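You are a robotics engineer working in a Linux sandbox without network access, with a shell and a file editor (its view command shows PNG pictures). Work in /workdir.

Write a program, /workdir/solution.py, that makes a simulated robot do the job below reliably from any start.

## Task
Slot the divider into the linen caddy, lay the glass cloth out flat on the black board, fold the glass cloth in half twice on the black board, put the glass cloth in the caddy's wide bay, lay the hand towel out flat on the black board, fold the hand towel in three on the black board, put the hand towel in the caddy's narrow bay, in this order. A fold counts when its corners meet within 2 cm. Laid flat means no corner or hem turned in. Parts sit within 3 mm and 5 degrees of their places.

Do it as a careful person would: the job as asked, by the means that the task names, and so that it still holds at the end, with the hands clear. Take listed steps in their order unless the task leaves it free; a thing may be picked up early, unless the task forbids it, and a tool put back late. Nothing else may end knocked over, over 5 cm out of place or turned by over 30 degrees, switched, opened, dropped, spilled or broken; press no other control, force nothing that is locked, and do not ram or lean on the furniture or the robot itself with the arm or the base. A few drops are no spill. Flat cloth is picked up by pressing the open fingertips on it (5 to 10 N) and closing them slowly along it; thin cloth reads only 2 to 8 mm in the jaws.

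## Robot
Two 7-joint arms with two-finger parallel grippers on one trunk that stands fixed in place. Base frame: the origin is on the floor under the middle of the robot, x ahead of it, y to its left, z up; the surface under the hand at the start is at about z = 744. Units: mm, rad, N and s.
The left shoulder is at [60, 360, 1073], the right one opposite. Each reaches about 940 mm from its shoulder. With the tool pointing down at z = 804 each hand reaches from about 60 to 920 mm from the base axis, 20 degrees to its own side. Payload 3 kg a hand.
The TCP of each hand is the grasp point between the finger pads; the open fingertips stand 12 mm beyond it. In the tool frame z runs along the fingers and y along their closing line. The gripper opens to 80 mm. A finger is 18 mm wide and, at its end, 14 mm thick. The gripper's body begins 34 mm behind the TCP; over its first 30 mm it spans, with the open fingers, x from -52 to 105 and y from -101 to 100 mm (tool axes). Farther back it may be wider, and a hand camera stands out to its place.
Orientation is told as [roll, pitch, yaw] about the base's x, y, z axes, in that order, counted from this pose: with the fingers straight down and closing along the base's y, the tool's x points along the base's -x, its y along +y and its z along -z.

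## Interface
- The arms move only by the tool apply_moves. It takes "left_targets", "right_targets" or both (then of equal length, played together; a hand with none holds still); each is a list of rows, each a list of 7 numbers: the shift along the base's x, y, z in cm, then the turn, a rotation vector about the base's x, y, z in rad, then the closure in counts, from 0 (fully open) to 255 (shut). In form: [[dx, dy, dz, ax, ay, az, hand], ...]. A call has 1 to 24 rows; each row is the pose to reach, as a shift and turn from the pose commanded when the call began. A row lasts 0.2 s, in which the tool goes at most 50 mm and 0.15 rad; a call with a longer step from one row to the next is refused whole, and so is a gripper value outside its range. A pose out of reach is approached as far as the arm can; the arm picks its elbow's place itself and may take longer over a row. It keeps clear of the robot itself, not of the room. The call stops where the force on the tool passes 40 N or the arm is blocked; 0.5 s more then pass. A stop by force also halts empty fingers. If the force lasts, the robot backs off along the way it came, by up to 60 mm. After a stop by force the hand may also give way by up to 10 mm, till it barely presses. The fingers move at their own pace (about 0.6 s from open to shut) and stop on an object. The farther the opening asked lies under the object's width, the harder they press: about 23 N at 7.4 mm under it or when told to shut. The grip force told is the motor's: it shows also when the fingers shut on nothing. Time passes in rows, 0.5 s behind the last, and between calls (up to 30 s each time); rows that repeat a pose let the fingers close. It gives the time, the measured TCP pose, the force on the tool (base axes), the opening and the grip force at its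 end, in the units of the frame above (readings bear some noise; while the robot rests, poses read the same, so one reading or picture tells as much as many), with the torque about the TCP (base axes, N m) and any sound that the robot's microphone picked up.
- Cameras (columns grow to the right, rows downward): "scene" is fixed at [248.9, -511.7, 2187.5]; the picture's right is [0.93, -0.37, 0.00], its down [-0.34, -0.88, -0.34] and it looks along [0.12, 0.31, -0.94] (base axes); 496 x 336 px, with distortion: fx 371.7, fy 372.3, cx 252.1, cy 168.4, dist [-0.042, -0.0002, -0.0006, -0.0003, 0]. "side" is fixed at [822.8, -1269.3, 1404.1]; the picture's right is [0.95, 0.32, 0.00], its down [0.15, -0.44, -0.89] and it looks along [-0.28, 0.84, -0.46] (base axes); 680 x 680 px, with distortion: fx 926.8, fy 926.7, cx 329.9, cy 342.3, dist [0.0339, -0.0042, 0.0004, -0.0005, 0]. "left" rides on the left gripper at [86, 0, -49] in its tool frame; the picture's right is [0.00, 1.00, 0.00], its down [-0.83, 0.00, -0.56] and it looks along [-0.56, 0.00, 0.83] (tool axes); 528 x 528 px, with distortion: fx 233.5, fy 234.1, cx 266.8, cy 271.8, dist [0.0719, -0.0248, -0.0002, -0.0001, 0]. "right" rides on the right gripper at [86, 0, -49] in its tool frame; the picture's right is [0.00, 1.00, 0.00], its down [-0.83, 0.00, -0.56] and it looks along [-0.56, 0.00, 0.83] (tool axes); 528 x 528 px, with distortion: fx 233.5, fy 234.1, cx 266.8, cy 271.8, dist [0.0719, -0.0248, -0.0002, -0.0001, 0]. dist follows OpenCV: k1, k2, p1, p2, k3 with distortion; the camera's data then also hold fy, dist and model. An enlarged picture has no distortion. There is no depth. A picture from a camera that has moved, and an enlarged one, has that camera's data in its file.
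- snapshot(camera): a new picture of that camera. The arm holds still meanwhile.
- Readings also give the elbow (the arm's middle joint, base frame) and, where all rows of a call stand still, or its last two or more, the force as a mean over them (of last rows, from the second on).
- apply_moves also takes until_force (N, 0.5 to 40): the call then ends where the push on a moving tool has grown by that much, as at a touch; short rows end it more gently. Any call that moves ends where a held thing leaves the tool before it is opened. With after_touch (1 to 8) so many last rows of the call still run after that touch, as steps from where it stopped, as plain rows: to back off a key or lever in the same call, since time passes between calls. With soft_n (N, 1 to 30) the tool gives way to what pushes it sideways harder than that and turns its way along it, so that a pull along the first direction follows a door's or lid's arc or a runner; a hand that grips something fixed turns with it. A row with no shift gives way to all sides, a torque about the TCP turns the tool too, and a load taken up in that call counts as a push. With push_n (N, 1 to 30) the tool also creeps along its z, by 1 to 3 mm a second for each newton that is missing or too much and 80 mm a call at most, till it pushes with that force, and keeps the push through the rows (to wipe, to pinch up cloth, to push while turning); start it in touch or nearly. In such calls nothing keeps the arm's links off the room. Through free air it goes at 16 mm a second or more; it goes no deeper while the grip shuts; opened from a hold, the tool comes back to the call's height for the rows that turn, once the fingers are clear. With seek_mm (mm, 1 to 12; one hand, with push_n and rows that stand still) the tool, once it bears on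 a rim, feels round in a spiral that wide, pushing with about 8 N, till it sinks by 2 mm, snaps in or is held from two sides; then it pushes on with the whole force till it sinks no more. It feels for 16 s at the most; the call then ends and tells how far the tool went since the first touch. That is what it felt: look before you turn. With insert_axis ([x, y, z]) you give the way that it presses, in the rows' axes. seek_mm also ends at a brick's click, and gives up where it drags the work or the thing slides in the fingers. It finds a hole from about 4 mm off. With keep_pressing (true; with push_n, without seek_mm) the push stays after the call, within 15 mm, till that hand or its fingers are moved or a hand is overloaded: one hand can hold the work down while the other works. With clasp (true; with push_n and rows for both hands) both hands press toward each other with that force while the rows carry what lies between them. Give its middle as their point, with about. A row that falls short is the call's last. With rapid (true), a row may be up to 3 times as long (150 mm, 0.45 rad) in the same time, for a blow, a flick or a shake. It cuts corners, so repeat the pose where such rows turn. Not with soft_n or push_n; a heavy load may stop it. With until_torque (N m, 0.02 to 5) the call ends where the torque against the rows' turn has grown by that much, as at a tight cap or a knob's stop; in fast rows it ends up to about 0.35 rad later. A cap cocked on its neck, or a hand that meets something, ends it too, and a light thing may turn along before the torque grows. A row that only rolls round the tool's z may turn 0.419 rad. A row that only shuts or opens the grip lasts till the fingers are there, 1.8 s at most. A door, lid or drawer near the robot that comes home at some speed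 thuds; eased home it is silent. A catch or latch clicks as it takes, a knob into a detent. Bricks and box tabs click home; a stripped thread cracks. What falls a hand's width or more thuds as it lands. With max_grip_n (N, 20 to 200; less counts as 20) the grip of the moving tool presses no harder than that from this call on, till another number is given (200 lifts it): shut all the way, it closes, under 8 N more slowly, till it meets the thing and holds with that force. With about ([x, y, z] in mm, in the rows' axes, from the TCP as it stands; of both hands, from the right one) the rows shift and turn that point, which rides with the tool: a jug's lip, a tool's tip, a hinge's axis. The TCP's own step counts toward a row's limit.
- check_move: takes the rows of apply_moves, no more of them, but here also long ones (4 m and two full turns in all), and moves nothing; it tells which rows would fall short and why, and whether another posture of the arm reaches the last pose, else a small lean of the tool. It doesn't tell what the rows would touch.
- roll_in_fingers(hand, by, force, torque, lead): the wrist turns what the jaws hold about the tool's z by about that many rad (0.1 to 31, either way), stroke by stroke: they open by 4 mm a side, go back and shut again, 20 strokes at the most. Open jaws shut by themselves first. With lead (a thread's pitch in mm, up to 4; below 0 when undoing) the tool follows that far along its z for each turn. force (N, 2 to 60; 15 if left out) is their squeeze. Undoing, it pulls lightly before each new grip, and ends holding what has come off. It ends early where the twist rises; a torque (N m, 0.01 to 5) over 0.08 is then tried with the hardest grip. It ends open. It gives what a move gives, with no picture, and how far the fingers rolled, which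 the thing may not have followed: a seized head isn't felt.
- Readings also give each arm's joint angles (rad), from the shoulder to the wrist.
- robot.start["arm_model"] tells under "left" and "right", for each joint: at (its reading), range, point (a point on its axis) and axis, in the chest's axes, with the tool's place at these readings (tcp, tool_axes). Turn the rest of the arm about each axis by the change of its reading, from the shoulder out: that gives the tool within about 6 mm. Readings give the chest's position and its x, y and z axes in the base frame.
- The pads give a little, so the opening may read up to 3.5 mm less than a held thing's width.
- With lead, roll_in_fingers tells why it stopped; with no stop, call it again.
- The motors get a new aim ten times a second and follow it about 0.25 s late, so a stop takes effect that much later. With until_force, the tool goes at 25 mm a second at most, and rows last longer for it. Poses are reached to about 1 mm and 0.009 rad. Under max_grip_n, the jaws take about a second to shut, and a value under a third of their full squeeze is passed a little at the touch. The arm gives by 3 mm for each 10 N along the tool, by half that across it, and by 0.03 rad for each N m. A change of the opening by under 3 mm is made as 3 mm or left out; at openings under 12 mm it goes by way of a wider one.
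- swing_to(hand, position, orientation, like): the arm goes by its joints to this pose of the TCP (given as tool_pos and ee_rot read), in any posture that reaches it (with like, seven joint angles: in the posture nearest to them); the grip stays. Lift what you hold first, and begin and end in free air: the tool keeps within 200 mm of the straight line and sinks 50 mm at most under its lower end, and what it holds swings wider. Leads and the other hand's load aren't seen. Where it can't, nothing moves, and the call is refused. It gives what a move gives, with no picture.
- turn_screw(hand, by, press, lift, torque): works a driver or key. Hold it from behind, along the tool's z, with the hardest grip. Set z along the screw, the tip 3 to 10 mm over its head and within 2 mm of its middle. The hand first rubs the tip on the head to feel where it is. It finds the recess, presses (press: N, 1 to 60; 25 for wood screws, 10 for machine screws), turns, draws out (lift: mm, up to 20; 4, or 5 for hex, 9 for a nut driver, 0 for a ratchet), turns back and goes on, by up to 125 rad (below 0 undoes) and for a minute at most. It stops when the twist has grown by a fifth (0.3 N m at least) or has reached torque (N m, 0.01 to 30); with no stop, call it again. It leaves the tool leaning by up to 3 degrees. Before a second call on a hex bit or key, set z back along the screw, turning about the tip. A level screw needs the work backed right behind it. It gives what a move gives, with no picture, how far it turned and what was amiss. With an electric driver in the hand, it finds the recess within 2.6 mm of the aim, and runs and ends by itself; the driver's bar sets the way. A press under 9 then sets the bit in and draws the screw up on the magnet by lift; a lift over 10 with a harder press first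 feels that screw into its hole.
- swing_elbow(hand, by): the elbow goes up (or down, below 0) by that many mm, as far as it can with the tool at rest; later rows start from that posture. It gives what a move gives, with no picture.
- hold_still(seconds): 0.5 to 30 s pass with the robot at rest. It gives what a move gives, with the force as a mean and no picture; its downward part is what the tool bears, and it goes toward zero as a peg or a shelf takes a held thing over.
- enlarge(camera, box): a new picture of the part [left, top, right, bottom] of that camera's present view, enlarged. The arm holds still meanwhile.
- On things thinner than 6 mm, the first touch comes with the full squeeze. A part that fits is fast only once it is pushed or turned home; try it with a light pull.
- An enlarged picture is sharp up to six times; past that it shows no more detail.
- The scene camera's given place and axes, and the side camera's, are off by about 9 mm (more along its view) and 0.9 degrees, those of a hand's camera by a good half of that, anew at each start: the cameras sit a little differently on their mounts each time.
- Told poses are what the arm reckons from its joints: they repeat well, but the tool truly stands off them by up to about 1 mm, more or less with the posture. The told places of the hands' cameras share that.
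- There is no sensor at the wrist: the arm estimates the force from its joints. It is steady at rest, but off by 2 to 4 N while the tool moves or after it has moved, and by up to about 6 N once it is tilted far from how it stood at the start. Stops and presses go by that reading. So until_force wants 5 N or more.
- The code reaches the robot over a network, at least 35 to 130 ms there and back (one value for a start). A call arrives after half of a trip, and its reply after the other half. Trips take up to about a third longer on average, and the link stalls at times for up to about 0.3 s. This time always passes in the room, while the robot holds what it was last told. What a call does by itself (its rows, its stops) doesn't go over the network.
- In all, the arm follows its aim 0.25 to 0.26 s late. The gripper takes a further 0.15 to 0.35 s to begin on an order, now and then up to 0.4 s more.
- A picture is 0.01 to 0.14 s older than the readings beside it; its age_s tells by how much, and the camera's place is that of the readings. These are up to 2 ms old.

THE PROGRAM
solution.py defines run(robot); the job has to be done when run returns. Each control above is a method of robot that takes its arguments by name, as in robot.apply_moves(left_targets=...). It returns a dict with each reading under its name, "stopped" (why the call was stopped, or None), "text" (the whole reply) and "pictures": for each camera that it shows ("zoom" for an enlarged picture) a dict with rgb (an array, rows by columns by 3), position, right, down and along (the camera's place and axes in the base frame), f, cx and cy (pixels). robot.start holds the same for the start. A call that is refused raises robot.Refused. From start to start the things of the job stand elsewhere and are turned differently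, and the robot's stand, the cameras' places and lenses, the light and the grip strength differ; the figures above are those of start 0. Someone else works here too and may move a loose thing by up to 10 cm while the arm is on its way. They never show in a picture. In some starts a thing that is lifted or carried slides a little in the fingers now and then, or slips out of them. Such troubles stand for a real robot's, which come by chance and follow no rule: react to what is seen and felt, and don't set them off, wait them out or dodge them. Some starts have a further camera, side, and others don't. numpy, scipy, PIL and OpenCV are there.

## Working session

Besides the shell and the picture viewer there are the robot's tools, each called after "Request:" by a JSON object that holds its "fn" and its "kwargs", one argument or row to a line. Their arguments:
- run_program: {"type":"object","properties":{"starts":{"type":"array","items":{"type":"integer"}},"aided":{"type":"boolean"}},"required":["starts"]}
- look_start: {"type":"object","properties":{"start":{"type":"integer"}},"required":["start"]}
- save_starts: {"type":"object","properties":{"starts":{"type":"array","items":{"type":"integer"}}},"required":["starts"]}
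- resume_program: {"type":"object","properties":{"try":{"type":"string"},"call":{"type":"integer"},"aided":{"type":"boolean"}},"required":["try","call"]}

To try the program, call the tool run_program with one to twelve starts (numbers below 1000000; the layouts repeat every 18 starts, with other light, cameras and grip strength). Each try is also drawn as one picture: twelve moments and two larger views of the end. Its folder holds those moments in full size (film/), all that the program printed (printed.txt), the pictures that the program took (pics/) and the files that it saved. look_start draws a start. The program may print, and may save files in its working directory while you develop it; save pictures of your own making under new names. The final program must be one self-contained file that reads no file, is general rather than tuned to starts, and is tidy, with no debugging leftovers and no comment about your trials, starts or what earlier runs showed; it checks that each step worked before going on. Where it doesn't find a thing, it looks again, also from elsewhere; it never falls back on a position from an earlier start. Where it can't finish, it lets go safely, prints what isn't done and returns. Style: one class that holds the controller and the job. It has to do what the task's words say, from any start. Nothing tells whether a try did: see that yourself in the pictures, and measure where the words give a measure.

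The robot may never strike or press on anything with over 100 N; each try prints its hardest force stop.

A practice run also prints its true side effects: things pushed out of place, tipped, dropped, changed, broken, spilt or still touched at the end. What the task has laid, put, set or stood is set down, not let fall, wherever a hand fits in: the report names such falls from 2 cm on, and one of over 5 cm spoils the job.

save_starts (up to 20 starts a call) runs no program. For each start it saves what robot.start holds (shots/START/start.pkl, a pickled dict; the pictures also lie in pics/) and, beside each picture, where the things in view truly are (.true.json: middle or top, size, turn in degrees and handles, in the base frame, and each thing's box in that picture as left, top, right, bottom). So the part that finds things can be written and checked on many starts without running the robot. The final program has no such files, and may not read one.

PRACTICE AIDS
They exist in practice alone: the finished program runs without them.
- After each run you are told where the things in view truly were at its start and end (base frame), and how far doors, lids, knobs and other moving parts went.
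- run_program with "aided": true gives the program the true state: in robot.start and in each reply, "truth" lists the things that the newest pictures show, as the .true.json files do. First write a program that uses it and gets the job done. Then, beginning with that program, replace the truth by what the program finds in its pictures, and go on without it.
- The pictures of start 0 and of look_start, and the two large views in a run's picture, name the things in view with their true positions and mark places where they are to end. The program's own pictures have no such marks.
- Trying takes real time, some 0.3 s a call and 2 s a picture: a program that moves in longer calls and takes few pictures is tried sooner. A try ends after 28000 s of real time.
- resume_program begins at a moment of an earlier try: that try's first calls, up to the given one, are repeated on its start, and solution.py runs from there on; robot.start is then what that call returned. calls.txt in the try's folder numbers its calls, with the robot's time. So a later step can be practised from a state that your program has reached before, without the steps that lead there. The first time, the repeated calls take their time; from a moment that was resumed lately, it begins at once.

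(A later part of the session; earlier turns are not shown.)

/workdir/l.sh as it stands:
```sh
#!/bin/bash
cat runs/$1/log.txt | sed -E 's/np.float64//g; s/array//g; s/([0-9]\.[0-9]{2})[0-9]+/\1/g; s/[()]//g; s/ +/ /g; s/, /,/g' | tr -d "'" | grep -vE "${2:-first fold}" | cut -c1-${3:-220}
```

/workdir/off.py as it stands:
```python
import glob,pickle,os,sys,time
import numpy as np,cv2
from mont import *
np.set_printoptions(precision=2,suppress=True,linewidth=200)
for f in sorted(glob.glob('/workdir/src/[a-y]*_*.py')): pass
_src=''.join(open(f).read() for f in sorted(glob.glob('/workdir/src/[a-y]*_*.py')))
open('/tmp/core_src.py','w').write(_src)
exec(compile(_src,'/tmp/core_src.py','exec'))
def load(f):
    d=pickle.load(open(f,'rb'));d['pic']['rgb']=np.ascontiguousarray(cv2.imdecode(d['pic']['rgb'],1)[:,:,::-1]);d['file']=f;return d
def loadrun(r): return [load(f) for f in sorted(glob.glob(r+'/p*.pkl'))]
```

```bash
cd /workdir && cat src/c_motion.py t14.py; cat exp/e33.py exp/e34.py exp/e21.py mk.sh v.sh
```

```text
class LinenJob:
    """The controller and the job."""

    def __init__(self, robot):
        self.robot = robot
        self.state = robot.start
        chest = np.array(robot.start["chest position"])
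        self.shoulder = {h: chest + robot.start["arm_model"][h]["point"][0] for h in HANDS}
        self.opening = {h: 80.0 for h in HANDS}
        self.sunk = {h: 0.0 for h in HANDS}
        self.mount = {h: np.zeros(6) for h in HANDS}
        self.tint = {}
        self.held = []
        self.arm_room = ARM_GAP
        self.table = self.board = self.caddy = self.slot = self.heap = None

    # ------------------------------------------------------------------ arm geometry

    def tcp(self, hand):
        return np.array(self.state[hand + "_tool_pos"], float)

    def axes(self, hand):
        return Rotation.from_euler("xyz", self.state[hand + "_ee_rot"]).as_matrix() @ TOOL_DOWN

    def width(self, hand):
        return float(self.state[hand + "_width"])

    def force(self, hand):
        return np.array(self.state[hand + "_force"], float)

    def push(self, hand):
        return -self.force(hand) @ self.axes(hand)[:, 2]

    def bearing(self, hand, at):
        return angle_of(np.asarray(at)[:2] - self.shoulder[hand][:2])

    def pose(self, hand):
        """The present pose, with the yaw counted within the wrist's range."""
        at, axes = self.tcp(hand), self.axes(hand)
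        cross = np.cross(-UP, axes[:, 2])
        lean = unit(cross) * np.arctan2(np.linalg.norm(cross), -axes[2, 2])
        yaw = angle_of((turn(-lean) @ axes @ TOOL_DOWN)[:, 0])
        middle = self.bearing(hand, at) + SIDE[hand] * np.mean(YAW_RANGE)
        return Pose(at, middle + wrap(yaw - middle), self.opening[hand], lean)

    def yaws(self, hand, at, yaw, period=np.pi):
        """Those of the equivalent yaws that the wrist can take at a place."""
        bearing = self.bearing(hand, at)
        options = bearing + wrap(yaw - bearing, period) + period * np.arange(-2, 3)
        return [y for y in options if YAW_RANGE[0] <= SIDE[hand] * (y - bearing) <= YAW_RANGE[1]]

    def needed_lean(self, hand, at):
        """The least outward lean of the fingers with which a place is reached; None if there is none."""
        offset = np.asarray(at) - self.shoulder[hand]
        tilt = np.linspace(-0.7, 1.3, 401)
        out = np.hypot(*offset[:2]) - HAND_LENGTH * np.sin(tilt) - WRIST_OFFSET * np.cos(tilt)
        up = offset[2] + HAND_LENGTH * np.cos(tilt) - WRIST_OFFSET * np.sin(tilt)
        span = np.hypot(out, up)
        fits = tilt[(span <= WRIST_FAR) & (span >= WRIST_NEAR) & (out >= WRIST_OUT)]
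        return float(fits[np.argmin(np.abs(fits))]) if len(fits) else None

    def lean_for(self, hand, at):
        tilt = self.needed_lean(hand, at)
        if tilt is None:
            raise Trouble("a place is out of the %s hand's reach" % hand)
        return lean_toward(heading(self.bearing(hand, at)) * tilt)

    def wrist(self, hand, at, along):
        """Where the wrist is, from the shoulder, with the TCP at a place and the fingers along a direction."""
        offset = at - HAND_LENGTH * along - self.shoulder[hand]
        return offset - WRIST_OFFSET * unit(offset - (offset @ along) * along)

    def reaches(self, hand, pose):
        wrist = self.wrist(hand, pose.at, tool_axes(pose.yaw, pose.lean)[:, 2])
        twist = SIDE[hand] * (pose.yaw - self.bearing(hand, pose.at))
        return (WRIST_NEAR <= np.linalg.norm(wrist) <= WRIST_FAR and np.hypot(*wrist[:2]) >= WRIST_OUT
                and YAW_RANGE[0] <= twist <= YAW_RANGE[1])

    def clears(self, pose):
        """Whether gripper and camera keep off the table and the caddy in a pose."""
        under = pose.at + UNDERSIDE @ tool_axes(pose.yaw, pose.lean).T
        return bool(np.all(under[:, 2] > np.where(self.caddy.outside(under) < 6, RIM_Z + 1.5, BOARD_Z + 9)))

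    def fitted(self, hand, point, yaw, lean, axis):
        """The pose with the fingertips at a point that leans about an axis no further than it must; or None."""
        for tilt in np.outer(np.arange(33) * 0.04, (1, -1)).ravel()[1:]:
            leaning = lean + tilt * axis
            pose = Pose(point - FINGERTIP * tool_axes(yaw, leaning)[:, 2], yaw, None, leaning)
            if self.reaches(hand, pose) and self.clears(pose):
                return pose
        return None

    def stance(self, points, yaws, dips=None, lean=0.0):
        """Poses that bring the fingertips of one hand or both to points; None if there are none.

        Hands that come close lean apart. With dips, a hand leans by these along its closing line and by no more.
        """
        best = None
        for splay in np.arange(5) * 0.08:
            poses = {}
            for hand, point in points.items():
                wish = lean + lean_toward(splay * unit(points.get(OTHER[hand], point) - point))
                axis = lean_toward(heading(yaws[hand] if dips else self.bearing(hand, point)))
                poses[hand] = self.fitted(hand, point, yaws[hand], (wish @ axis) * axis + dips[hand] if dips else wish, axis)
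                if poses[hand] is None:
                    return best
            spare = np.inf if len(poses) == 1 else self.arm_gap(poses) - self.arm_room
            if spare > max(30 - 100 * splay, 0):
                return poses
            best = best or (poses if spare > 0 else None)
        return best

    def arm_spheres(self, hand, pose):
        """Spheres (x, y, z, radius) that cover forearm, wrist, gripper and camera in a pose."""
        lean = self.lean_for(hand, pose.at) if pose.lean is None else pose.lean
        axes, shoulder = tool_axes(pose.yaw, lean), self.shoulder[hand]
        wrist = self.wrist(hand, pose.at, axes[:, 2])
        span, ahead = np.linalg.norm(wrist), unit(wrist)
        foot = (UPPER_ARM ** 2 - FOREARM ** 2 + span ** 2) / (2 * span)
        elbow = foot * ahead + np.sqrt(max(UPPER_ARM ** 2 - foot ** 2, 0)) * unit(UP - ahead[2] * ahead)
        plate = at_height(unit(normal_of(ahead)), 0.0)
        links = [[*(shoulder + wrist + t * (elbow - wrist) + aside * plate), radius]
                 for t, aside, radius in ((0, 0, 58), (0, 80, 50), (0.17, 75, 48), (0.35, 55, 48), (0.45, 0, 60),
                                          (0.63, 0, 65), (0.8, 0, 80), (1, 0, 100))]
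        return np.vstack([links, np.c_[pose.at + HAND_SPHERES[:, :3] @ axes.T, HAND_SPHERES[:, 3]]])

    def arm_gap(self, poses):
        """The clearance between the two arms in these poses."""
        a, b = (self.arm_spheres(hand, poses[hand]) for hand in HANDS)
        return float((np.linalg.norm(a[:, None, :3] - b[None, :, :3], axis=2) - a[:, None, 3] - b[None, :, 3]).min())

    # ------------------------------------------------------------------ moving

    def apply(self, rows, **options):
        """Play rows of (TCP, tool axes, opening) for one hand or both."""
        for hand, poses in rows.items():
            axes = self.axes(hand)
            origin = self.tcp(hand) + self.sunk[hand] * axes[:, 2]
            options[hand + "_targets"] = [
                [*((at - origin) / 10).tolist(), *turn_between(axes, aim).tolist(), int(round(255 * (1 - gap / 80)))]
                for at, aim, gap in poses]
        self.state = self.robot.apply_moves(**options)
        for hand, poses in rows.items():
            self.opening[hand] = poses[-1][2]
            self.sunk[hand] = GIVE * max(self.push(hand), 0) * ("push_n" in options and not self.state["stopped"])
        return self.state["stopped"]

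    def leg(self, hand, start, end, count):
        """Rows that lead from one pose to the next."""
        rest = start.lean - self.lean_for(hand, start.at) if end.lean is None else None
        rows = []
        for t in np.arange(count + 1) / count:
            at = start.at + t * (end.at - start.at)
            if end.lean is None:
                lean = self.lean_for(hand, at) + (1 - t) * rest
            else:
                lean = start.lean + t * (end.lean - start.lean)
            rows.append((at, tool_axes(start.yaw + t * (end.yaw - start.yaw), lean), end.opening))
        return rows, end._replace(lean=lean)

    def move(self, stages, pace=44.0, **options):
        """Lead hands through stages of {hand: pose}, at so many mm a row. Returns why it stopped, if it did."""
        rapid = pace > 46
        turn_pace = 0.36 if rapid else 0.135
        now = {hand: self.pose(hand) for hand in stages[0]}
        rows = {hand: [] for hand in now}
        for stage in stages:
            goals = {hand: Pose(now[hand].at if goal.at is None else np.asarray(goal.at, float),
                                now[hand].yaw if goal.yaw is None else goal.yaw,
                                now[hand].opening if goal.opening is None else goal.opening, goal.lean)
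                     for hand, goal in stage.items()}
            count = max(1, *(int(np.ceil(np.linalg.norm(goals[h].at - now[h].at) / pace)) for h in now))
            while True:
                legs = {hand: self.leg(hand, now[hand], goals[hand], count) for hand in now}
                widest = max(np.linalg.norm(turn_between(a[1], b[1]))
                             for part, _ in legs.values() for a, b in zip(part, part[1:]))
                if widest <= turn_pace:
                    break
                count = max(count + 1, int(count * widest / turn_pace))
            for hand, (part, now[hand]) in legs.items():
                rows[hand] += part[1:]
        if rapid:
            options["rapid"] = True
        return self.play(rows, **options)

    def play(self, rows, **options):
        """Play any number of rows; two hands whose arms meet lean apart and go on. Returns why it stopped, if it did."""
        splays = 3 * (len(rows) > 1)
        while all(rows.values()):
            stopped = self.apply({hand: rows[hand][:24] for hand in rows}, **options)
            misses = np.max([[np.linalg.norm(self.tcp(hand) - at) for at, _, _ in rows[hand][:24]] for hand in rows], axis=0)
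            reached = 24 if misses[-1] < 12 else np.argmin(misses)
            rows = {hand: rows[hand][reached:] for hand in rows}
            if splays and (stopped or reached < 24) and "other arm" in self.state["text"]:
                splays -= 1
                self.log("SPLAY", reached)
                for hand in rows:
                    tilt = turn(lean_toward(0.1 * unit((self.tcp(OTHER[hand]) - self.tcp(hand))[:2])))
                    here = self.tcp(hand), self.axes(hand), self.opening[hand]
                    rows[hand] = [(at, tilt @ axes, gap) for at, axes, gap in [here] + rows[hand]]
            elif stopped or not reached:
                return stopped or "fell short"
        return None

    def go(self, stages, pace=44.0):
        """A move that has to arrive."""
        stopped = self.move(stages, pace)
        if stopped:
            raise Trouble("a move ended early: %s" % stopped)

    def in_place(self, hand, openings, lean=np.zeros(3)):
        """Rows in which a hand stays where it is, but for leaning further and working its fingers."""
        return [(self.tcp(hand) + self.sunk[hand] * self.axes(hand)[:, 2], turn(lean) @ self.axes(hand), gap) for gap in openings]

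    def grip(self, hands, openings, **options):
        return self.apply({hand: self.in_place(hand, openings) for hand in hands}, **options)

    def rest_pose(self, hand):
        at = at_height(self.shoulder[hand][:2] + 400 * heading(0.75 * SIDE[hand]), 1080)
        return Pose(at, 0.0, 80.0, np.zeros(3))

    def camera_pose(self, hand, eye, yaw, tilt):
        """The pose that puts a hand's camera at a place, the fingers tilted back under it by an angle."""
        lean = lean_toward(-heading(yaw) * tilt)
        return Pose(eye - tool_axes(yaw, lean) @ CAMERA_MOUNT, yaw, 80.0, lean)

    def route_gap(self, stages):
        """The least clearance between the arms on the way through pairs of poses."""
        return min(self.arm_gap({h: Pose(*(p + t * (q - p) for p, q in zip(a[h], b[h]))) for h in HANDS})
                   for a, b in zip(stages, stages[1:]) for t in np.linspace(0, 1, 10))

    def travel(self, goals):
        """Take empty hands to poses by way of free air; a hand without one is parked. Returns why it stopped, if it did."""
        def shifted(poses, apart):
            across = at_height(unit((poses["left"].at - poses["right"].at)[:2]), 0.0)
            moved = {}
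            for hand, pose in poses.items():
                pose = pose._replace(at=at_height(pose.at, max(pose.at[2], TRAVEL_Z)))
                aside = pose._replace(at=pose.at + SIDE[hand] * apart * across)
                moved[hand] = aside if self.reaches(hand, aside) else pose
            return moved

        def parked(hand, pose):
            rest = self.rest_pose(hand)
            return rest._replace(yaw=self.bearing(hand, rest.at) + pose.yaw - self.bearing(hand, pose.at))

        goals = {hand: goals.get(hand) or self.rest_pose(hand) for hand in HANDS}
        now = {hand: self.pose(hand) for hand in HANDS}
        first, last, out, back = shifted(now, 0), shifted(goals, 0), shifted(now, 90), shifted(goals, 90)
        detours = [[], [back], [out], [out, back]] + [[{**first, h: back[h]}, back] for h in HANDS]
        detours.append([out] + [{h: parked(h, poses[h]) for h in HANDS} for poses in (now, goals)] + [back])
        wanted = min(50, self.arm_gap(first) - 3, self.arm_gap(last) - 3)
        detour = next((d for d in detours if self.route_gap([first, *d, last]) > wanted), detours[-1])
        stages = [first] * int(min(p.at[2] for p in now.values()) < TRAVEL_Z - 30) + detour + [last]
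        stages += [goals] * int(min(p.at[2] for p in goals.values()) < TRAVEL_Z)
        return self.move(stages, 100.0)

    def untwist(self):
        """Bring back up an elbow that has swung aside, as the clearance between the arms counts on that."""
        for hand in HANDS:
            pose, angles = self.pose(hand), self.state[hand + "_joint angles"]
            ahead = unit(self.wrist(hand, pose.at, self.axes(hand)[:, 2])[:2])
            elbow = self.state[hand + "_elbow"] - self.shoulder[hand]
            if abs(elbow[:2] @ normal_of(ahead)) > 110 or abs(angles[2]) > 1.0:
                base = -SIDE[hand] * angle_of(ahead)
                like = [base, np.arctan2(elbow[:2] @ ahead, elbow[2]) - 0.255, 0.0, angles[3], 0.0, angles[5],
                        base + SIDE[hand] * pose.yaw]
                self.log("untwist", hand, elbow[:2] @ normal_of(ahead), angles)
                try:
                    self.state = self.robot.swing_to(hand=hand, position=pose.at.tolist(), like=[float(a) for a in like],
                                                     orientation=list(self.state[hand + "_ee_rot"]))
                except self.robot.Refused:
                    continue
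                self.log("untwisted", self.state[hand + "_joint angles"])
from t8 import *
from multiprocessing import Pool
J.pulls=(6.,6.)
def _slide(s,a,b,t):
    s.travel=lambda *a:True
    LinenJob.slide(s,a,b,t)
J.slide=_slide
def f(c):
    j=job(c);out=[]
    for cl in(GLASS_CLOTH,HAND_TOWEL):
        j.heap=Frame(j.board.world((170,380)),0.,np.array([190.,220])) if cl is GLASS_CLOTH else None
        A=j.plan_place(cl.long,cl.short,True);r=[];t=time.time();S=lambda F:'%s%.2f'%((F.middle-c).astype(int),F.yaw)
        for dx,dy,da in((15,25,-.12),(15,-25,.12),(-15,-25,-.12),(0,0,0)):
            F=Frame(A.middle+(dx,dy),A.yaw+da,A.size);p=j.plan_fold(cl,F.corners(),2);r.append('%.1f'%p.cost if p else '--')
        try:
            r.append(S(p.after));k=np.roll(p.after.corners(),int(cl is GLASS_CLOTH),axis=0);q=j.plan_fold(cl,k,cl.layers)
            r.append('(%.1f)'%q.cost if q else '(-)')
            if 1:
                L=Frame.through(k);g=j.shove(cl,L,2,BETWEEN_HANDS,lambda fr:j.plan_fold(cl,fr.corners(),cl.layers),q.cost-(2 if cl is HAND_TOWEL else .1) if q else np.inf)
                if g: r.append('shove%.1f'%(g.yaw-L.yaw));q=j.plan_fold(cl,g.corners(),cl.layers)
            r.append('2nd %.1f %s gap%d lean%s'%(q.cost,S(q.after),j.arm_gap(q.poses),np.array([np.linalg.norm(x.lean) for x in q.poses.values()])))
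            for sg in(-1,1):
                P=q.after.facing(q.after.yaw+sg*np.pi/2);w=j.plan_carry(cl,P);r.append('carry %.1f'%w.cost if w else 'nocarry')
        except Exception as e: r.append(repr(e))
        out.append('%s %s %s %.1fs'%(cl.name[0],S(A),' '.join(r),(time.time()-t)))
    return '%s\n  %s\n  %s'%(c,*out)
if __name__=='__main__':
    for o in Pool(2).map(f,BOARDS):print(o)
VAR=44
class Exp(Dev):
    sidepics=("fold top","opened");tries=1;rounds=1;leeway=80;fine=True;drag_pace=VAR
    def shove(s,c,f,l,t,p,bar=np.inf): return super().shove(c,f,l,t,p,bar-2)
    def main(s):
        s.restore();c=GLASS_CLOTH;s.cur=c.name
        o=s.find_cloth(c,s.board.middle,380.,2);P=Frame.around(o.points);P=P.facing(P.yaw+np.pi/2*np.argmin(P.size))
        if P.local(s.own(c.name).mean(0))[0]<0:P=P.facing(P.yaw+np.pi)
        fc=s.find_cloth;s.find_cloth=lambda *a:(setattr(s,'find_cloth',fc),o)[1]
        p=s.fold_again(c,P._replace(size=np.array([215.,312.])))
        s.measure(c,p.facing(p.yaw+np.pi/2),c.layers)
VAR=0
class Exp(Dev):
    sidepics=("peeled","carry");tries=1;rounds=1;leeway=80;fine=False
    def pinch(s,*a):
        r=super().pinch(*a);s.jaws(['right'],130);return r
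    def open_ridge(s,*a):
        s.jaws(['right'],150);super().open_ridge(*a)
    def main(s):
        s.restore();c=GLASS_CLOTH;s.cur=c.name
        o=s.find_cloth(c,s.board.middle,380.,4);P=Frame.around(o.points);P=P.facing(P.yaw+np.pi/2*np.argmax(P.size))
        if P.local(s.own(c.name).mean(0))[0]<0:P=P.facing(P.yaw+np.pi)
        s.stow(c,P._replace(size=np.array([215.,157.])))
VAR=0
CAP[0]=4500
class Exp(Dev):
    sidepics=();tries=9;rounds=2;leeway=80
    def main(s):
        s.work()
#!/bin/bash
# mk.sh exp  -> dev build ; mk.sh -> final
cd /workdir
if [ -n "$1" ]; then cat src/[a-y]*_*.py src/dev.py exp/ctx.py exp/$1.py > solution.py; else cat src/[a-z]*_*.py > solution.py; fi
python3 -m py_compile solution.py; date
#!/bin/bash
sed -i "s/^VAR=.*/VAR=$2/" exp/$1.py; ./mk.sh $1
```

```bash
cd /workdir && cat f2.py; ls runs | sed 's/_start.*//' | uniq -c | awk '$1>3' | tr '\n' ' '; cat nt.py | head -30
```

```text
from off import *
import re
for run in sorted(glob.glob('runs/'+sys.argv[1])):
    for f in sorted(glob.glob(run+'/d*_measured.pkl')):
        d=pickle.load(open(f,'rb'))
        if d.get('layers')!=4 or not d['truth']: continue
        C=np.array(d['truth']['own_corners']);D=np.linalg.norm(C[:,None]-C,axis=2)
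        print(run[5:],d['n'],'max %.0f'%D.max(),(C-[*C[:,:2].mean(0),744]).round().astype(int).tolist())
      6 004       5 005      12 006       4 010      12 012      12 022      12 081      12 082      12 091 from off import *
import re
# nt.py runglob filter : where the true corners near each edge nip are (inward of nip centre / aside / up) through the pinch
def parse(run):
    out={}
    for b in open(run+'/texts.txt').read().split('\n# '):
        try: n=int(b.lstrip('# ').split()[0])
        except ValueError: continue
        d={'head':b.split('\n')[0]}
        for k,v in re.findall(r'^ ?(\w+): (\[[^\n]*\]|-?[\d.]+)$',b,re.M): d[k]=np.array(eval(v))
        for k,v in re.findall(r'^T (glass cloth|hand towel) (.*)$',b,re.M): d[k]=np.array(eval(v))
        out[n]=d
    return out
if __name__=='__main__':
  for run in sorted(glob.glob('runs/'+sys.argv[1])):
    T=parse(run)
    for f in sorted(glob.glob(run+'/d*_pair.pkl')):
        d=pickle.load(open(f,'rb'));n=d['n'];name=d['truth']['name'];ks=[m for m in range(n+1,n+7) if m in T and 'push_n' in T[m]['head']]
        if not ks or ks[0]+2 not in T: continue
        k=ks[0]
        for h,t in d['nips'].items():
            nip=Nip(*t);C=T[k-1][name];ids=[i for i in np.argsort(C[:,2]) if np.linalg.norm(C[i,:2]-nip.at)<50];fold='shown' in d;w=T[k+1][h+'_width']
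            if nip.dip>0 and ids and eval(sys.argv[2]):
                print(run[5:],n,h[0],'z%.1f'%(T[k][h+'_tool_pos'][2]-756),'w',*[T[m][h+'_width'] for m in(k,k+1,k+2)],'|',' || '.join(' '.join('%.0f/%.0f/%.0f'%((T[m][name][i,:2]-nip.at)@nip.closing,(T[m][name][i,:2]-nip.at)@normal_of(nip.closing),T[m][name][i,2]-744) for m in range(k-1,k+3)) for i in ids))
```

```bash
cd /workdir && python3 nt.py '0[89]*' 'fold and len(ids)==2 and name[0]=="g"' | cut -c1-200
```

```text
080_start27 19 r z2.6 w 2.1 2.1 2.1 | -13/-17/1 -27/-5/1 -28/-4/1 -28/-4/1 || -1/-10/11 0/-3/16 0/-3/16 0/-3/16
081_start36 227 r z3.1 w 2.3 2.3 2.3 | -8/-17/1 -12/-10/1 -30/-5/1 -31/8/1 || -7/-10/14 -0/-8/9 8/-10/33 34/-9/55
081_start37 264 r z3.3 w 2.5 2.5 2.5 | -11/18/1 -0/13/1 9/15/22 35/16/46 || -23/0/1 -14/-4/1 -35/-9/1 -39/-18/1
081_start39 223 l z3.2 w 5.6 5.6 5.6 | -14/16/1 -1/15/1 6/16/25 33/16/45 || -10/16/6 -1/14/6 6/16/30 33/15/51
081_start42 258 l z5.1 w 1.8 1.8 1.8 | -8/16/1 -22/10/3 -29/3/1 -27/-8/1 || -9/10/3 1/-6/2 8/-6/26 33/-5/46
081_start51 294 l z3.8 w 2.3 2.3 2.3 | -10/15/1 -27/13/1 -28/13/1 -29/15/1 || -11/8/7 -1/5/2 7/5/26 -5/7/8
081_start51 306 l z4.0 w 0.0 0.0 0.0 | -8/-15/1 -3/-15/0 -17/-2/1 -18/-7/1 || -4/-11/3 -1/-8/1 -19/10/2 -21/5/2
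081_start51 320 l z3.7 w 2.9 2.9 2.9 | -13/17/1 1/16/2 8/17/25 34/18/46 || 8/9/4 1/2/2 9/3/26 34/3/47
083_start27 40 r z3.8 w 44.8 45.1 45.1 | -11/-19/9 -12/-19/8 -10/-18/10 -10/-18/10 || -11/-19/11 -11/-19/10 -10/-20/12 -10/-20/12
085_start27 6 r z3.8 w 35.3 35.7 1.8 | -7/-18/8 -8/-18/8 -8/-18/7 -1/-13/7 || -6/-19/9 -6/-20/9 -7/-18/8 -0/-15/12
087_start27 6 r z3.8 w 35.3 35.7 1.8 | -7/-19/8 -7/-19/7 -8/-19/6 -1/-14/14 || -6/-19/9 -6/-19/9 -6/-20/8 -0/-15/19
091_start54 209 l z4.5 w 35.5 35.6 35.4 | -12/20/3 -12/20/3 -12/20/3 -11/20/1 || -5/6/17 -5/7/15 -5/7/15 -5/9/13
091_start57 266 r z3.6 w 35.2 35.4 1.6 | -12/-7/1 -13/-7/1 -14/-6/1 -20/-5/1 || -3/-17/8 -3/-17/8 -5/-16/2 -0/-16/4
091_start57 285 r z3.7 w 35.0 35.2 1.8 | -12/-6/1 -13/-6/1 -13/-5/1 -18/-2/1 || -5/-17/16 -5/-17/14 -8/-17/6 -1/-15/14
091_start57 312 r z3.8 w 34.5 34.7 1.6 | -13/-2/1 -13/-2/1 -14/-0/1 -19/2/1 || -10/-15/8 -10/-15/7 -10/-13/3 -2/-14/15
091_start57 337 r z3.7 w 35.4 35.6 1.8 | -13/-2/1 -13/-2/1 -14/-2/1 -21/1/1 || -10/-16/7 -10/-16/7 -11/-15/1 0/-9/2
091_start58 201 l z4.6 w 35.8 35.6 35.4 | -9/18/9 -9/18/10 -9/18/9 -10/19/6 || -11/13/14 -9/11/19 -8/12/19 -13/16/9
091_start59 216 l z4.0 w 35.1 35.1 35.1 | -11/20/1 -11/20/1 -11/20/1 -12/20/1 || -1/-10/8 -1/-10/8 -1/-10/8 -1/-9/7
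091_start60 163 l z3.5 w 35.5 35.2 9.0 | -11/21/1 -11/21/1 -10/22/1 -3/11/12 || -3/17/7 -4/18/3 -3/18/3 -3/11/15
091_start60 181 l z3.9 w 35.8 35.2 2.5 | -10/17/7 -10/17/7 -8/17/8 1/15/10 || -1/19/11 0/18/10 1/18/11 2/23/12
091_start60 207 l z3.8 w 35.0 34.8 2.5 | -10/16/5 -10/16/5 -10/16/4 -0/14/11 || -7/21/11 -7/21/10 -7/23/7 -0/18/14
091_start60 223 l z3.6 w 35.0 34.5 2.5 | -11/19/5 -11/19/4 -11/19/4 1/19/2 || -6/21/16 -6/23/14 -8/23/8 1/18/14
091_start60 247 l z3.6 w 35.8 35.5 2.8 | -10/24/8 -10/24/8 -9/24/10 1/19/8 || -5/22/19 -5/22/19 0/15/27 1/14/25
091_start62 163 r z4.8 w 35.3 35.7 3.8 | 2/4/1 2/5/1 3/7/1 1/7/1 || 7/-4/16 6/-1/18 5/-2/17 -1/3/22
091_start65 248 r z4.5 w 35.0 35.3 2.8 | -9/-6/1 -9/-6/1 -10/-5/1 1/0/2 || 3/23/26 3/23/26 3/23/26 2/30/19
091_start69 188 r z4.1 w 35.2 34.9 34.9 | -9/-14/1 -9/-16/1 -9/-16/1 -11/-14/1 || 0/-18/7 -0/-19/4 -0/-19/2 -2/-17/3
091_start69 207 r z5.2 w 35.5 35.2 35.5 | -5/-7/1 -5/-7/1 -6/-8/1 -11/-14/1 || -7/-17/16 -7/-18/16 -7/-18/16 -10/-18/10
091_start70 245 l z3.8 w 35.4 35.4 35.2 | -10/21/1 -10/21/1 -10/21/1 -9/20/1 || 3/11/3 3/11/2 3/11/2 4/9/2
091_start70 266 l z3.8 w 35.0 34.5 2.0 | 6/24/1 8/25/1 11/25/2 5/24/8 || -12/22/1 -10/23/1 -9/23/1 -0/17/13
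092_start69 7 r z4.0 w 34.9 35.2 5.8 | -10/-15/1 -11/-16/1 -11/-16/1 -5/-13/1 || -1/-19/7 -1/-19/3 -2/-19/3 1/-17/17
093_start69 17 r z4.1 w 35.2 35.2 2.6 | -11/-15/1 -11/-15/1 -12/-15/1 0/-8/9 || -1/-19/8 -2/-19/3 -3/-18/3 0/-15/13
094_start69 7 r z4.0 w 34.9 35.2 2.6 | -10/-15/1 -10/-15/1 -11/-16/1 -0/-10/1 || -1/-19/8 -1/-19/3 -2/-19/3 -0/-17/17
095_start69 17 r z3.7 w 35.2 35.5 2.2 | -9/19/1 -9/19/1 -10/19/1 -6/14/1 || -7/22/11 -8/22/10 -9/21/10 -1/10/21
```

```bash
cd /workdir && for r in 091_start57 091_start54 091_start58 091_start59 091_start60 091_start62 091_start65 091_start69 091_start70; do echo $r; grep -B4 -h "DBG behind" runs/$r*/log.txt | grep -E "felt|pinched|behind" | cut -c1-260 | sed 's/np.float64//g; s/np.True_/T/g' | awk '{print}' | python3 -c "
import sys,re
for l in sys.stdin:
    l=re.sub(r'(\d\.\d)\d+',r'\1',l.rstrip());print('  ',l[:170])"; done
```

```text
091_start57
   [269 507|1795] felt {'left': ((0.8), (2.2)), 'right': ((0.7), (2.2))}
   [270 509|1805] pinched [('left', True, (3.3), 2.1, 41.9, (6.8)), ('right', True, (6.6), 1.6, 42.0, (7.1))]
   [273 511|1817] DBG behind {'hand': 'left', 'shade': [-0.0, -0.0, 0.0, 0.0], 'w': 2.1, 'f': 42.1} [[413, -200, 790], [495, -439, 759], [491, -443, 745], [421, -140, 745]] 
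   [274 511|1819] DBG behind {'hand': 'right', 'shade': [-0.0, 0.5, 0.6, 0.6], 'w': 1.6, 'f': 41.7} [[413, -200, 790], [495, -439, 759], [491, -443, 745], [421, -140, 745]] 
   [288 529|1869] felt {'left': ((0.7), (1.9)), 'right': ((0.8), (2.3))}
   [289 530|1877] pinched [('left', True, (2.8), 2.5, 42.2, (7.5)), ('right', True, (3.1), 1.8, 41.8, (6.9))]
   [292 532|1890] DBG behind {'hand': 'left', 'shade': [0.0, 0.0, 0.0, 0.1], 'w': 2.3, 'f': 41.9} [[412, -184, 803], [500, -419, 759], [496, -423, 745], [423, -124, 745]] 0.
   [293 532|1891] DBG behind {'hand': 'right', 'shade': [-0.7, 0.4, 0.5, 0.6], 'w': 1.8, 'f': 42.0} [[412, -184, 803], [500, -419, 759], [496, -423, 745], [423, -124, 745]] 
   [315 572|1970] felt {'left': ((0.8), (1.8)), 'right': ((0.7), (2.2))}
   [316 574|1977] pinched [('left', True, (2.6), 2.8, 41.9, (7.7)), ('right', True, (2.5), 1.6, 42.2, (9.1))]
   [319 575|1987] DBG behind {'hand': 'left', 'shade': [0.0, 0.1, 0.1, 0.1], 'w': 2.5, 'f': 41.7} [[414, -196, 804], [516, -427, 760], [511, -431, 745], [424, -135, 745]] 0.
   [320 575|1988] DBG behind {'hand': 'right', 'shade': [-0.7, 0.6, 0.7, 0.8], 'w': 1.6, 'f': 41.9} [[414, -196, 804], [516, -427, 760], [511, -431, 745], [424, -135, 745]] 
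   [340 614|2072] felt {'left': ((0.9), (1.8)), 'right': ((0.9), (1.9))}
   [341 616|2080] pinched [('left', True, (2.8), 2.5, 42.0, (7.2)), ('right', True, (2.8), 1.8, 42.1, (8.1))]
   [344 618|2090] DBG behind {'hand': 'left', 'shade': [0.0, 0.1, 0.1, 0.1], 'w': 2.5, 'f': 42.3} [[423, -203, 791], [520, -430, 760], [516, -434, 745], [420, -139, 745]] 0.
   [345 618|2091] DBG behind {'hand': 'right', 'shade': [0.4, 0.7, 0.7, 0.8], 'w': 1.8, 'f': 41.4} [[423, -202, 791], [520, -430, 760], [516, -434, 745], [420, -139, 745]] 0
091_start54
   [213 380|1321] felt {'left': ((1.4), (2.1)), 'right': ((1.3), (2.1))}
   [214 382|1330] pinched [('left', True, (7.2), 5.8, 29.9, (12.8)), ('right', True, (6.0), 1.9, 29.7, (7.3))]
   [217 384|1343] DBG behind {'hand': 'left', 'shade': [0.2, 0.3, 0.3, 0.3], 'w': 2.5, 'f': 29.8} [[692, 14, 757], [504, 168, 813], [515, 179, 791], [692, -4, 754]] 0.4
   [218 384|1345] DBG behind {'hand': 'right', 'shade': [-0.2, -0.1, -0.1, -0.0], 'w': 1.9, 'f': 29.9} [[692, 14, 757], [504, 169, 813], [515, 180, 791], [692, -4, 754]] 0.4
091_start58
   [205 369|1398] felt {'left': ((1.9), (2.4)), 'right': ((1.9), (1.8))}
   [206 371|1412] pinched [('left', True, (5.9), 5.1, 23.3, (10.1)), ('right', True, (4.1), 2.9, 23.3, (7.3))]
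   [209 373|1434] DBG behind {'hand': 'left', 'shade': [0.1, 0.2, 0.3, 0.3], 'w': 2.2, 'f': 22.6} [[654, -77, 804], [706, -323, 759], [712, -331, 751], [660, -76, 795]] 0.4
   [210 373|1436] DBG behind {'hand': 'right', 'shade': [-0.7, -0.7, -0.6, -0.6], 'w': 2.1, 'f': 23.4} [[654, -77, 804], [706, -323, 759], [712, -331, 751], [660, -76, 795]]
091_start59
   [220 376|1346] felt {'left': ((0.7), (1.6)), 'right': ((0.7), (2.1))}
   [221 378|1359] pinched [('left', True, (2.7), 2.6, 33.9, (8.9)), ('right', True, (3.0), 2.2, 34.5, (6.7))]
   [224 380|1376] DBG behind {'hand': 'left', 'shade': [0.1, 0.1, 0.1, 0.2], 'w': 2.6, 'f': 34.2} [[527, 131, 792], [712, -42, 745], [704, -42, 757], [516, 113, 804]] 0.4
   [225 380|1378] DBG behind {'hand': 'right', 'shade': [-0.6, -0.5, -0.5, -0.4], 'w': 2.2, 'f': 34.2} [[527, 131, 792], [712, -42, 745], [704, -42, 757], [516, 113, 804]] 0
091_start60
   [166 286|997] felt {'left': ((0.6), (2.4)), 'right': ((0.8), (2.1))}
   [167 288|1006] pinched [('left', True, (2.9), 9.0, 35.0, (7.2)), ('right', True, (3.0), 2.5, 34.8, (7.8))]
   [170 290|1016] DBG behind {'hand': 'left', 'shade': [1.1, 1.2, 1.2, 1.2], 'w': 7.2, 'f': 35.0} [[570, 178, 804], [747, -12, 755], [760, -6, 747], [525, 203, 755]] 0.4
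   [184 308|1072] felt {'left': ((1.0), (2.0)), 'right': ((0.8), (1.8))}
   [185 310|1081] pinched [('left', True, (5.3), 2.5, 34.6, (7.5)), ('right', True, (2.6), 3.0, 35.0, (7.2))]
   [188 312|1093] DBG behind {'hand': 'left', 'shade': [0.3, 0.4, 0.4, 0.4], 'w': 2.5, 'f': 35.4} [[564, 192, 799], [733, -4, 755], [745, 2, 747], [559, 187, 797]] 0.4
   [210 344|1177] felt {'left': ((0.9), (2.2)), 'right': ((0.8), (2.1))}
   [211 346|1188] pinched [('left', True, (2.9), 2.5, 35.2, (6.8)), ('right', True, (2.7), 3.0, 35.3, (10.0))]
   [214 348|1200] DBG behind {'hand': 'left', 'shade': [0.3, 0.4, 0.4, 0.4], 'w': 2.5, 'f': 35.3} [[577, 182, 803], [742, -7, 755], [754, -1, 747], [574, 179, 800]] 0.4
   [226 364|1247] felt {'left': ((0.8), (2.4)), 'right': ((1.0), (2.1))}
   [227 366|1257] pinched [('left', True, (3.0), 2.5, 35.1, (7.8)), ('right', True, (2.9), 3.2, 35.2, (7.4))]
   [230 369|1273] DBG behind {'hand': 'left', 'shade': [0.4, 0.4, 0.4, 0.5], 'w': 2.5, 'f': 35.1} [[561, 186, 803], [726, -5, 755], [739, 1, 747], [561, 188, 791]] 0.4
   [250 404|1368] felt {'left': ((0.8), (2.2)), 'right': ((0.9), (1.8))}
   [251 406|1380] pinched [('left', True, (2.8), 2.8, 34.8, (7.0)), ('right', True, (2.2), 7.8, 34.9, (7.8))]
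   [254 407|1393] DBG behind {'hand': 'left', 'shade': [0.4, 0.4, 0.5, 0.5], 'w': 2.8, 'f': 34.2} [[538, 159, 815], [746, 18, 755], [757, 27, 747], [540, 163, 798]] 0.4
091_start62
   [166 295|1123] felt {'left': ((1.3), (1.9)), 'right': ((1.8), (2.1))}
   [167 297|1134] pinched [('left', True, (4.6), 3.5, 31.9, (8.6)), ('right', True, (7.9), 3.8, 32.5, (10.7))]
   [170 299|1147] DBG behind {'hand': 'left', 'shade': [-0.0, -0.0, -0.0, 0.0], 'w': 1.8, 'f': 32.1} [[444, -198, 807], [429, -443, 749], [433, -457, 745], [436, -184, 775]]
   [171 299|1149] DBG behind {'hand': 'right', 'shade': [-0.4, -0.2, -0.2, -0.1], 'w': 1.8, 'f': 32.1} [[444, -198, 807], [429, -443, 749], [433, -457, 745], [435, -184, 775
091_start65
   [251 458|1489] felt {'left': ((1.6), (2.2)), 'right': ((1.6), (2.1))}
   [252 460|1496] pinched [('left', True, (4.7), 1.9, 35.6, (7.2)), ('right', True, (5.5), 2.8, 34.9, (9.4))]
   [255 462|1506] DBG behind {'hand': 'left', 'shade': [-0.2, -0.1, -0.1, -0.0], 'w': 1.6, 'f': 35.0} [[421, -132, 789], [428, -400, 745], [459, -396, 755], [453, -131, 804]
   [256 462|1508] DBG behind {'hand': 'right', 'shade': [-0.3, -0.2, -0.2, -0.2], 'w': 1.9, 'f': 34.9} [[421, -132, 789], [428, -400, 745], [459, -396, 755], [453, -131, 804
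091_start69
   [192 335|1299] felt {'left': ((0.7), (1.8)), 'right': ((0.9), (2.4))}
   [193 337|1310] pinched [('left', True, (3.0), 12.8, 24.5, (7.5)), ('right', True, (3.2), 2.6, 23.7, (5.9))]
   [196 339|1324] DBG behind {'hand': 'left', 'shade': [0.3, 0.3, 0.4, 0.4], 'w': 11.8, 'f': 23.6} [[433, -225, 805], [641, -378, 757], [645, -380, 745], [440, -216, 789]] 0
   [211 358|1397] felt {'left': ((0.8), (1.8)), 'right': ((1.0), (2.5))}
   [212 360|1408] pinched [('left', True, (2.7), 2.6, 24.0, (6.5)), ('right', True, (3.5), 2.6, 23.9, (6.9))]
   [215 362|1428] DBG behind {'hand': 'left', 'shade': [0.2, 0.3, 0.3, 0.4], 'w': 2.6, 'f': 24.6} [[426, -223, 806], [623, -372, 757], [627, -375, 745], [433, -211, 791]] 0.
   [216 362|1430] DBG behind {'hand': 'right', 'shade': [-0.2, -0.1, -0.1, -0.1], 'w': 2.6, 'f': 23.6} [[426, -223, 806], [623, -372, 757], [627, -375, 745], [433, -212, 790
091_start70
   [249 456|1586] felt {'left': ((0.8), (2.4)), 'right': ((0.7), (2.1))}
   [250 458|1598] pinched [('left', True, (3.1), 2.0, 41.0, (7.8)), ('right', True, (4.1), 2.0, 40.9, (5.2))]
   [253 460|1612] DBG behind {'hand': 'left', 'shade': [1.3, 1.4, 1.4, 1.4], 'w': 1.8, 'f': 41.2} [[696, -220, 752], [468, -124, 792], [418, -94, 745], [699, -238, 745]] 0.4
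   [269 483|1690] felt {'left': ((0.9), (2.4)), 'right': ((0.8), (2.0))}
   [270 485|1701] pinched [('left', True, (3.2), 2.0, 40.8, (8.7)), ('right', True, (3.1), 2.9, 40.5, (8.6))]
   [273 487|1716] DBG behind {'hand': 'left', 'shade': [0.4, 0.4, 0.5, 0.5], 'w': 2.0, 'f': 40.6} [[685, -216, 752], [466, -107, 796], [459, -110, 802], [688, -233, 745]] 0.
```

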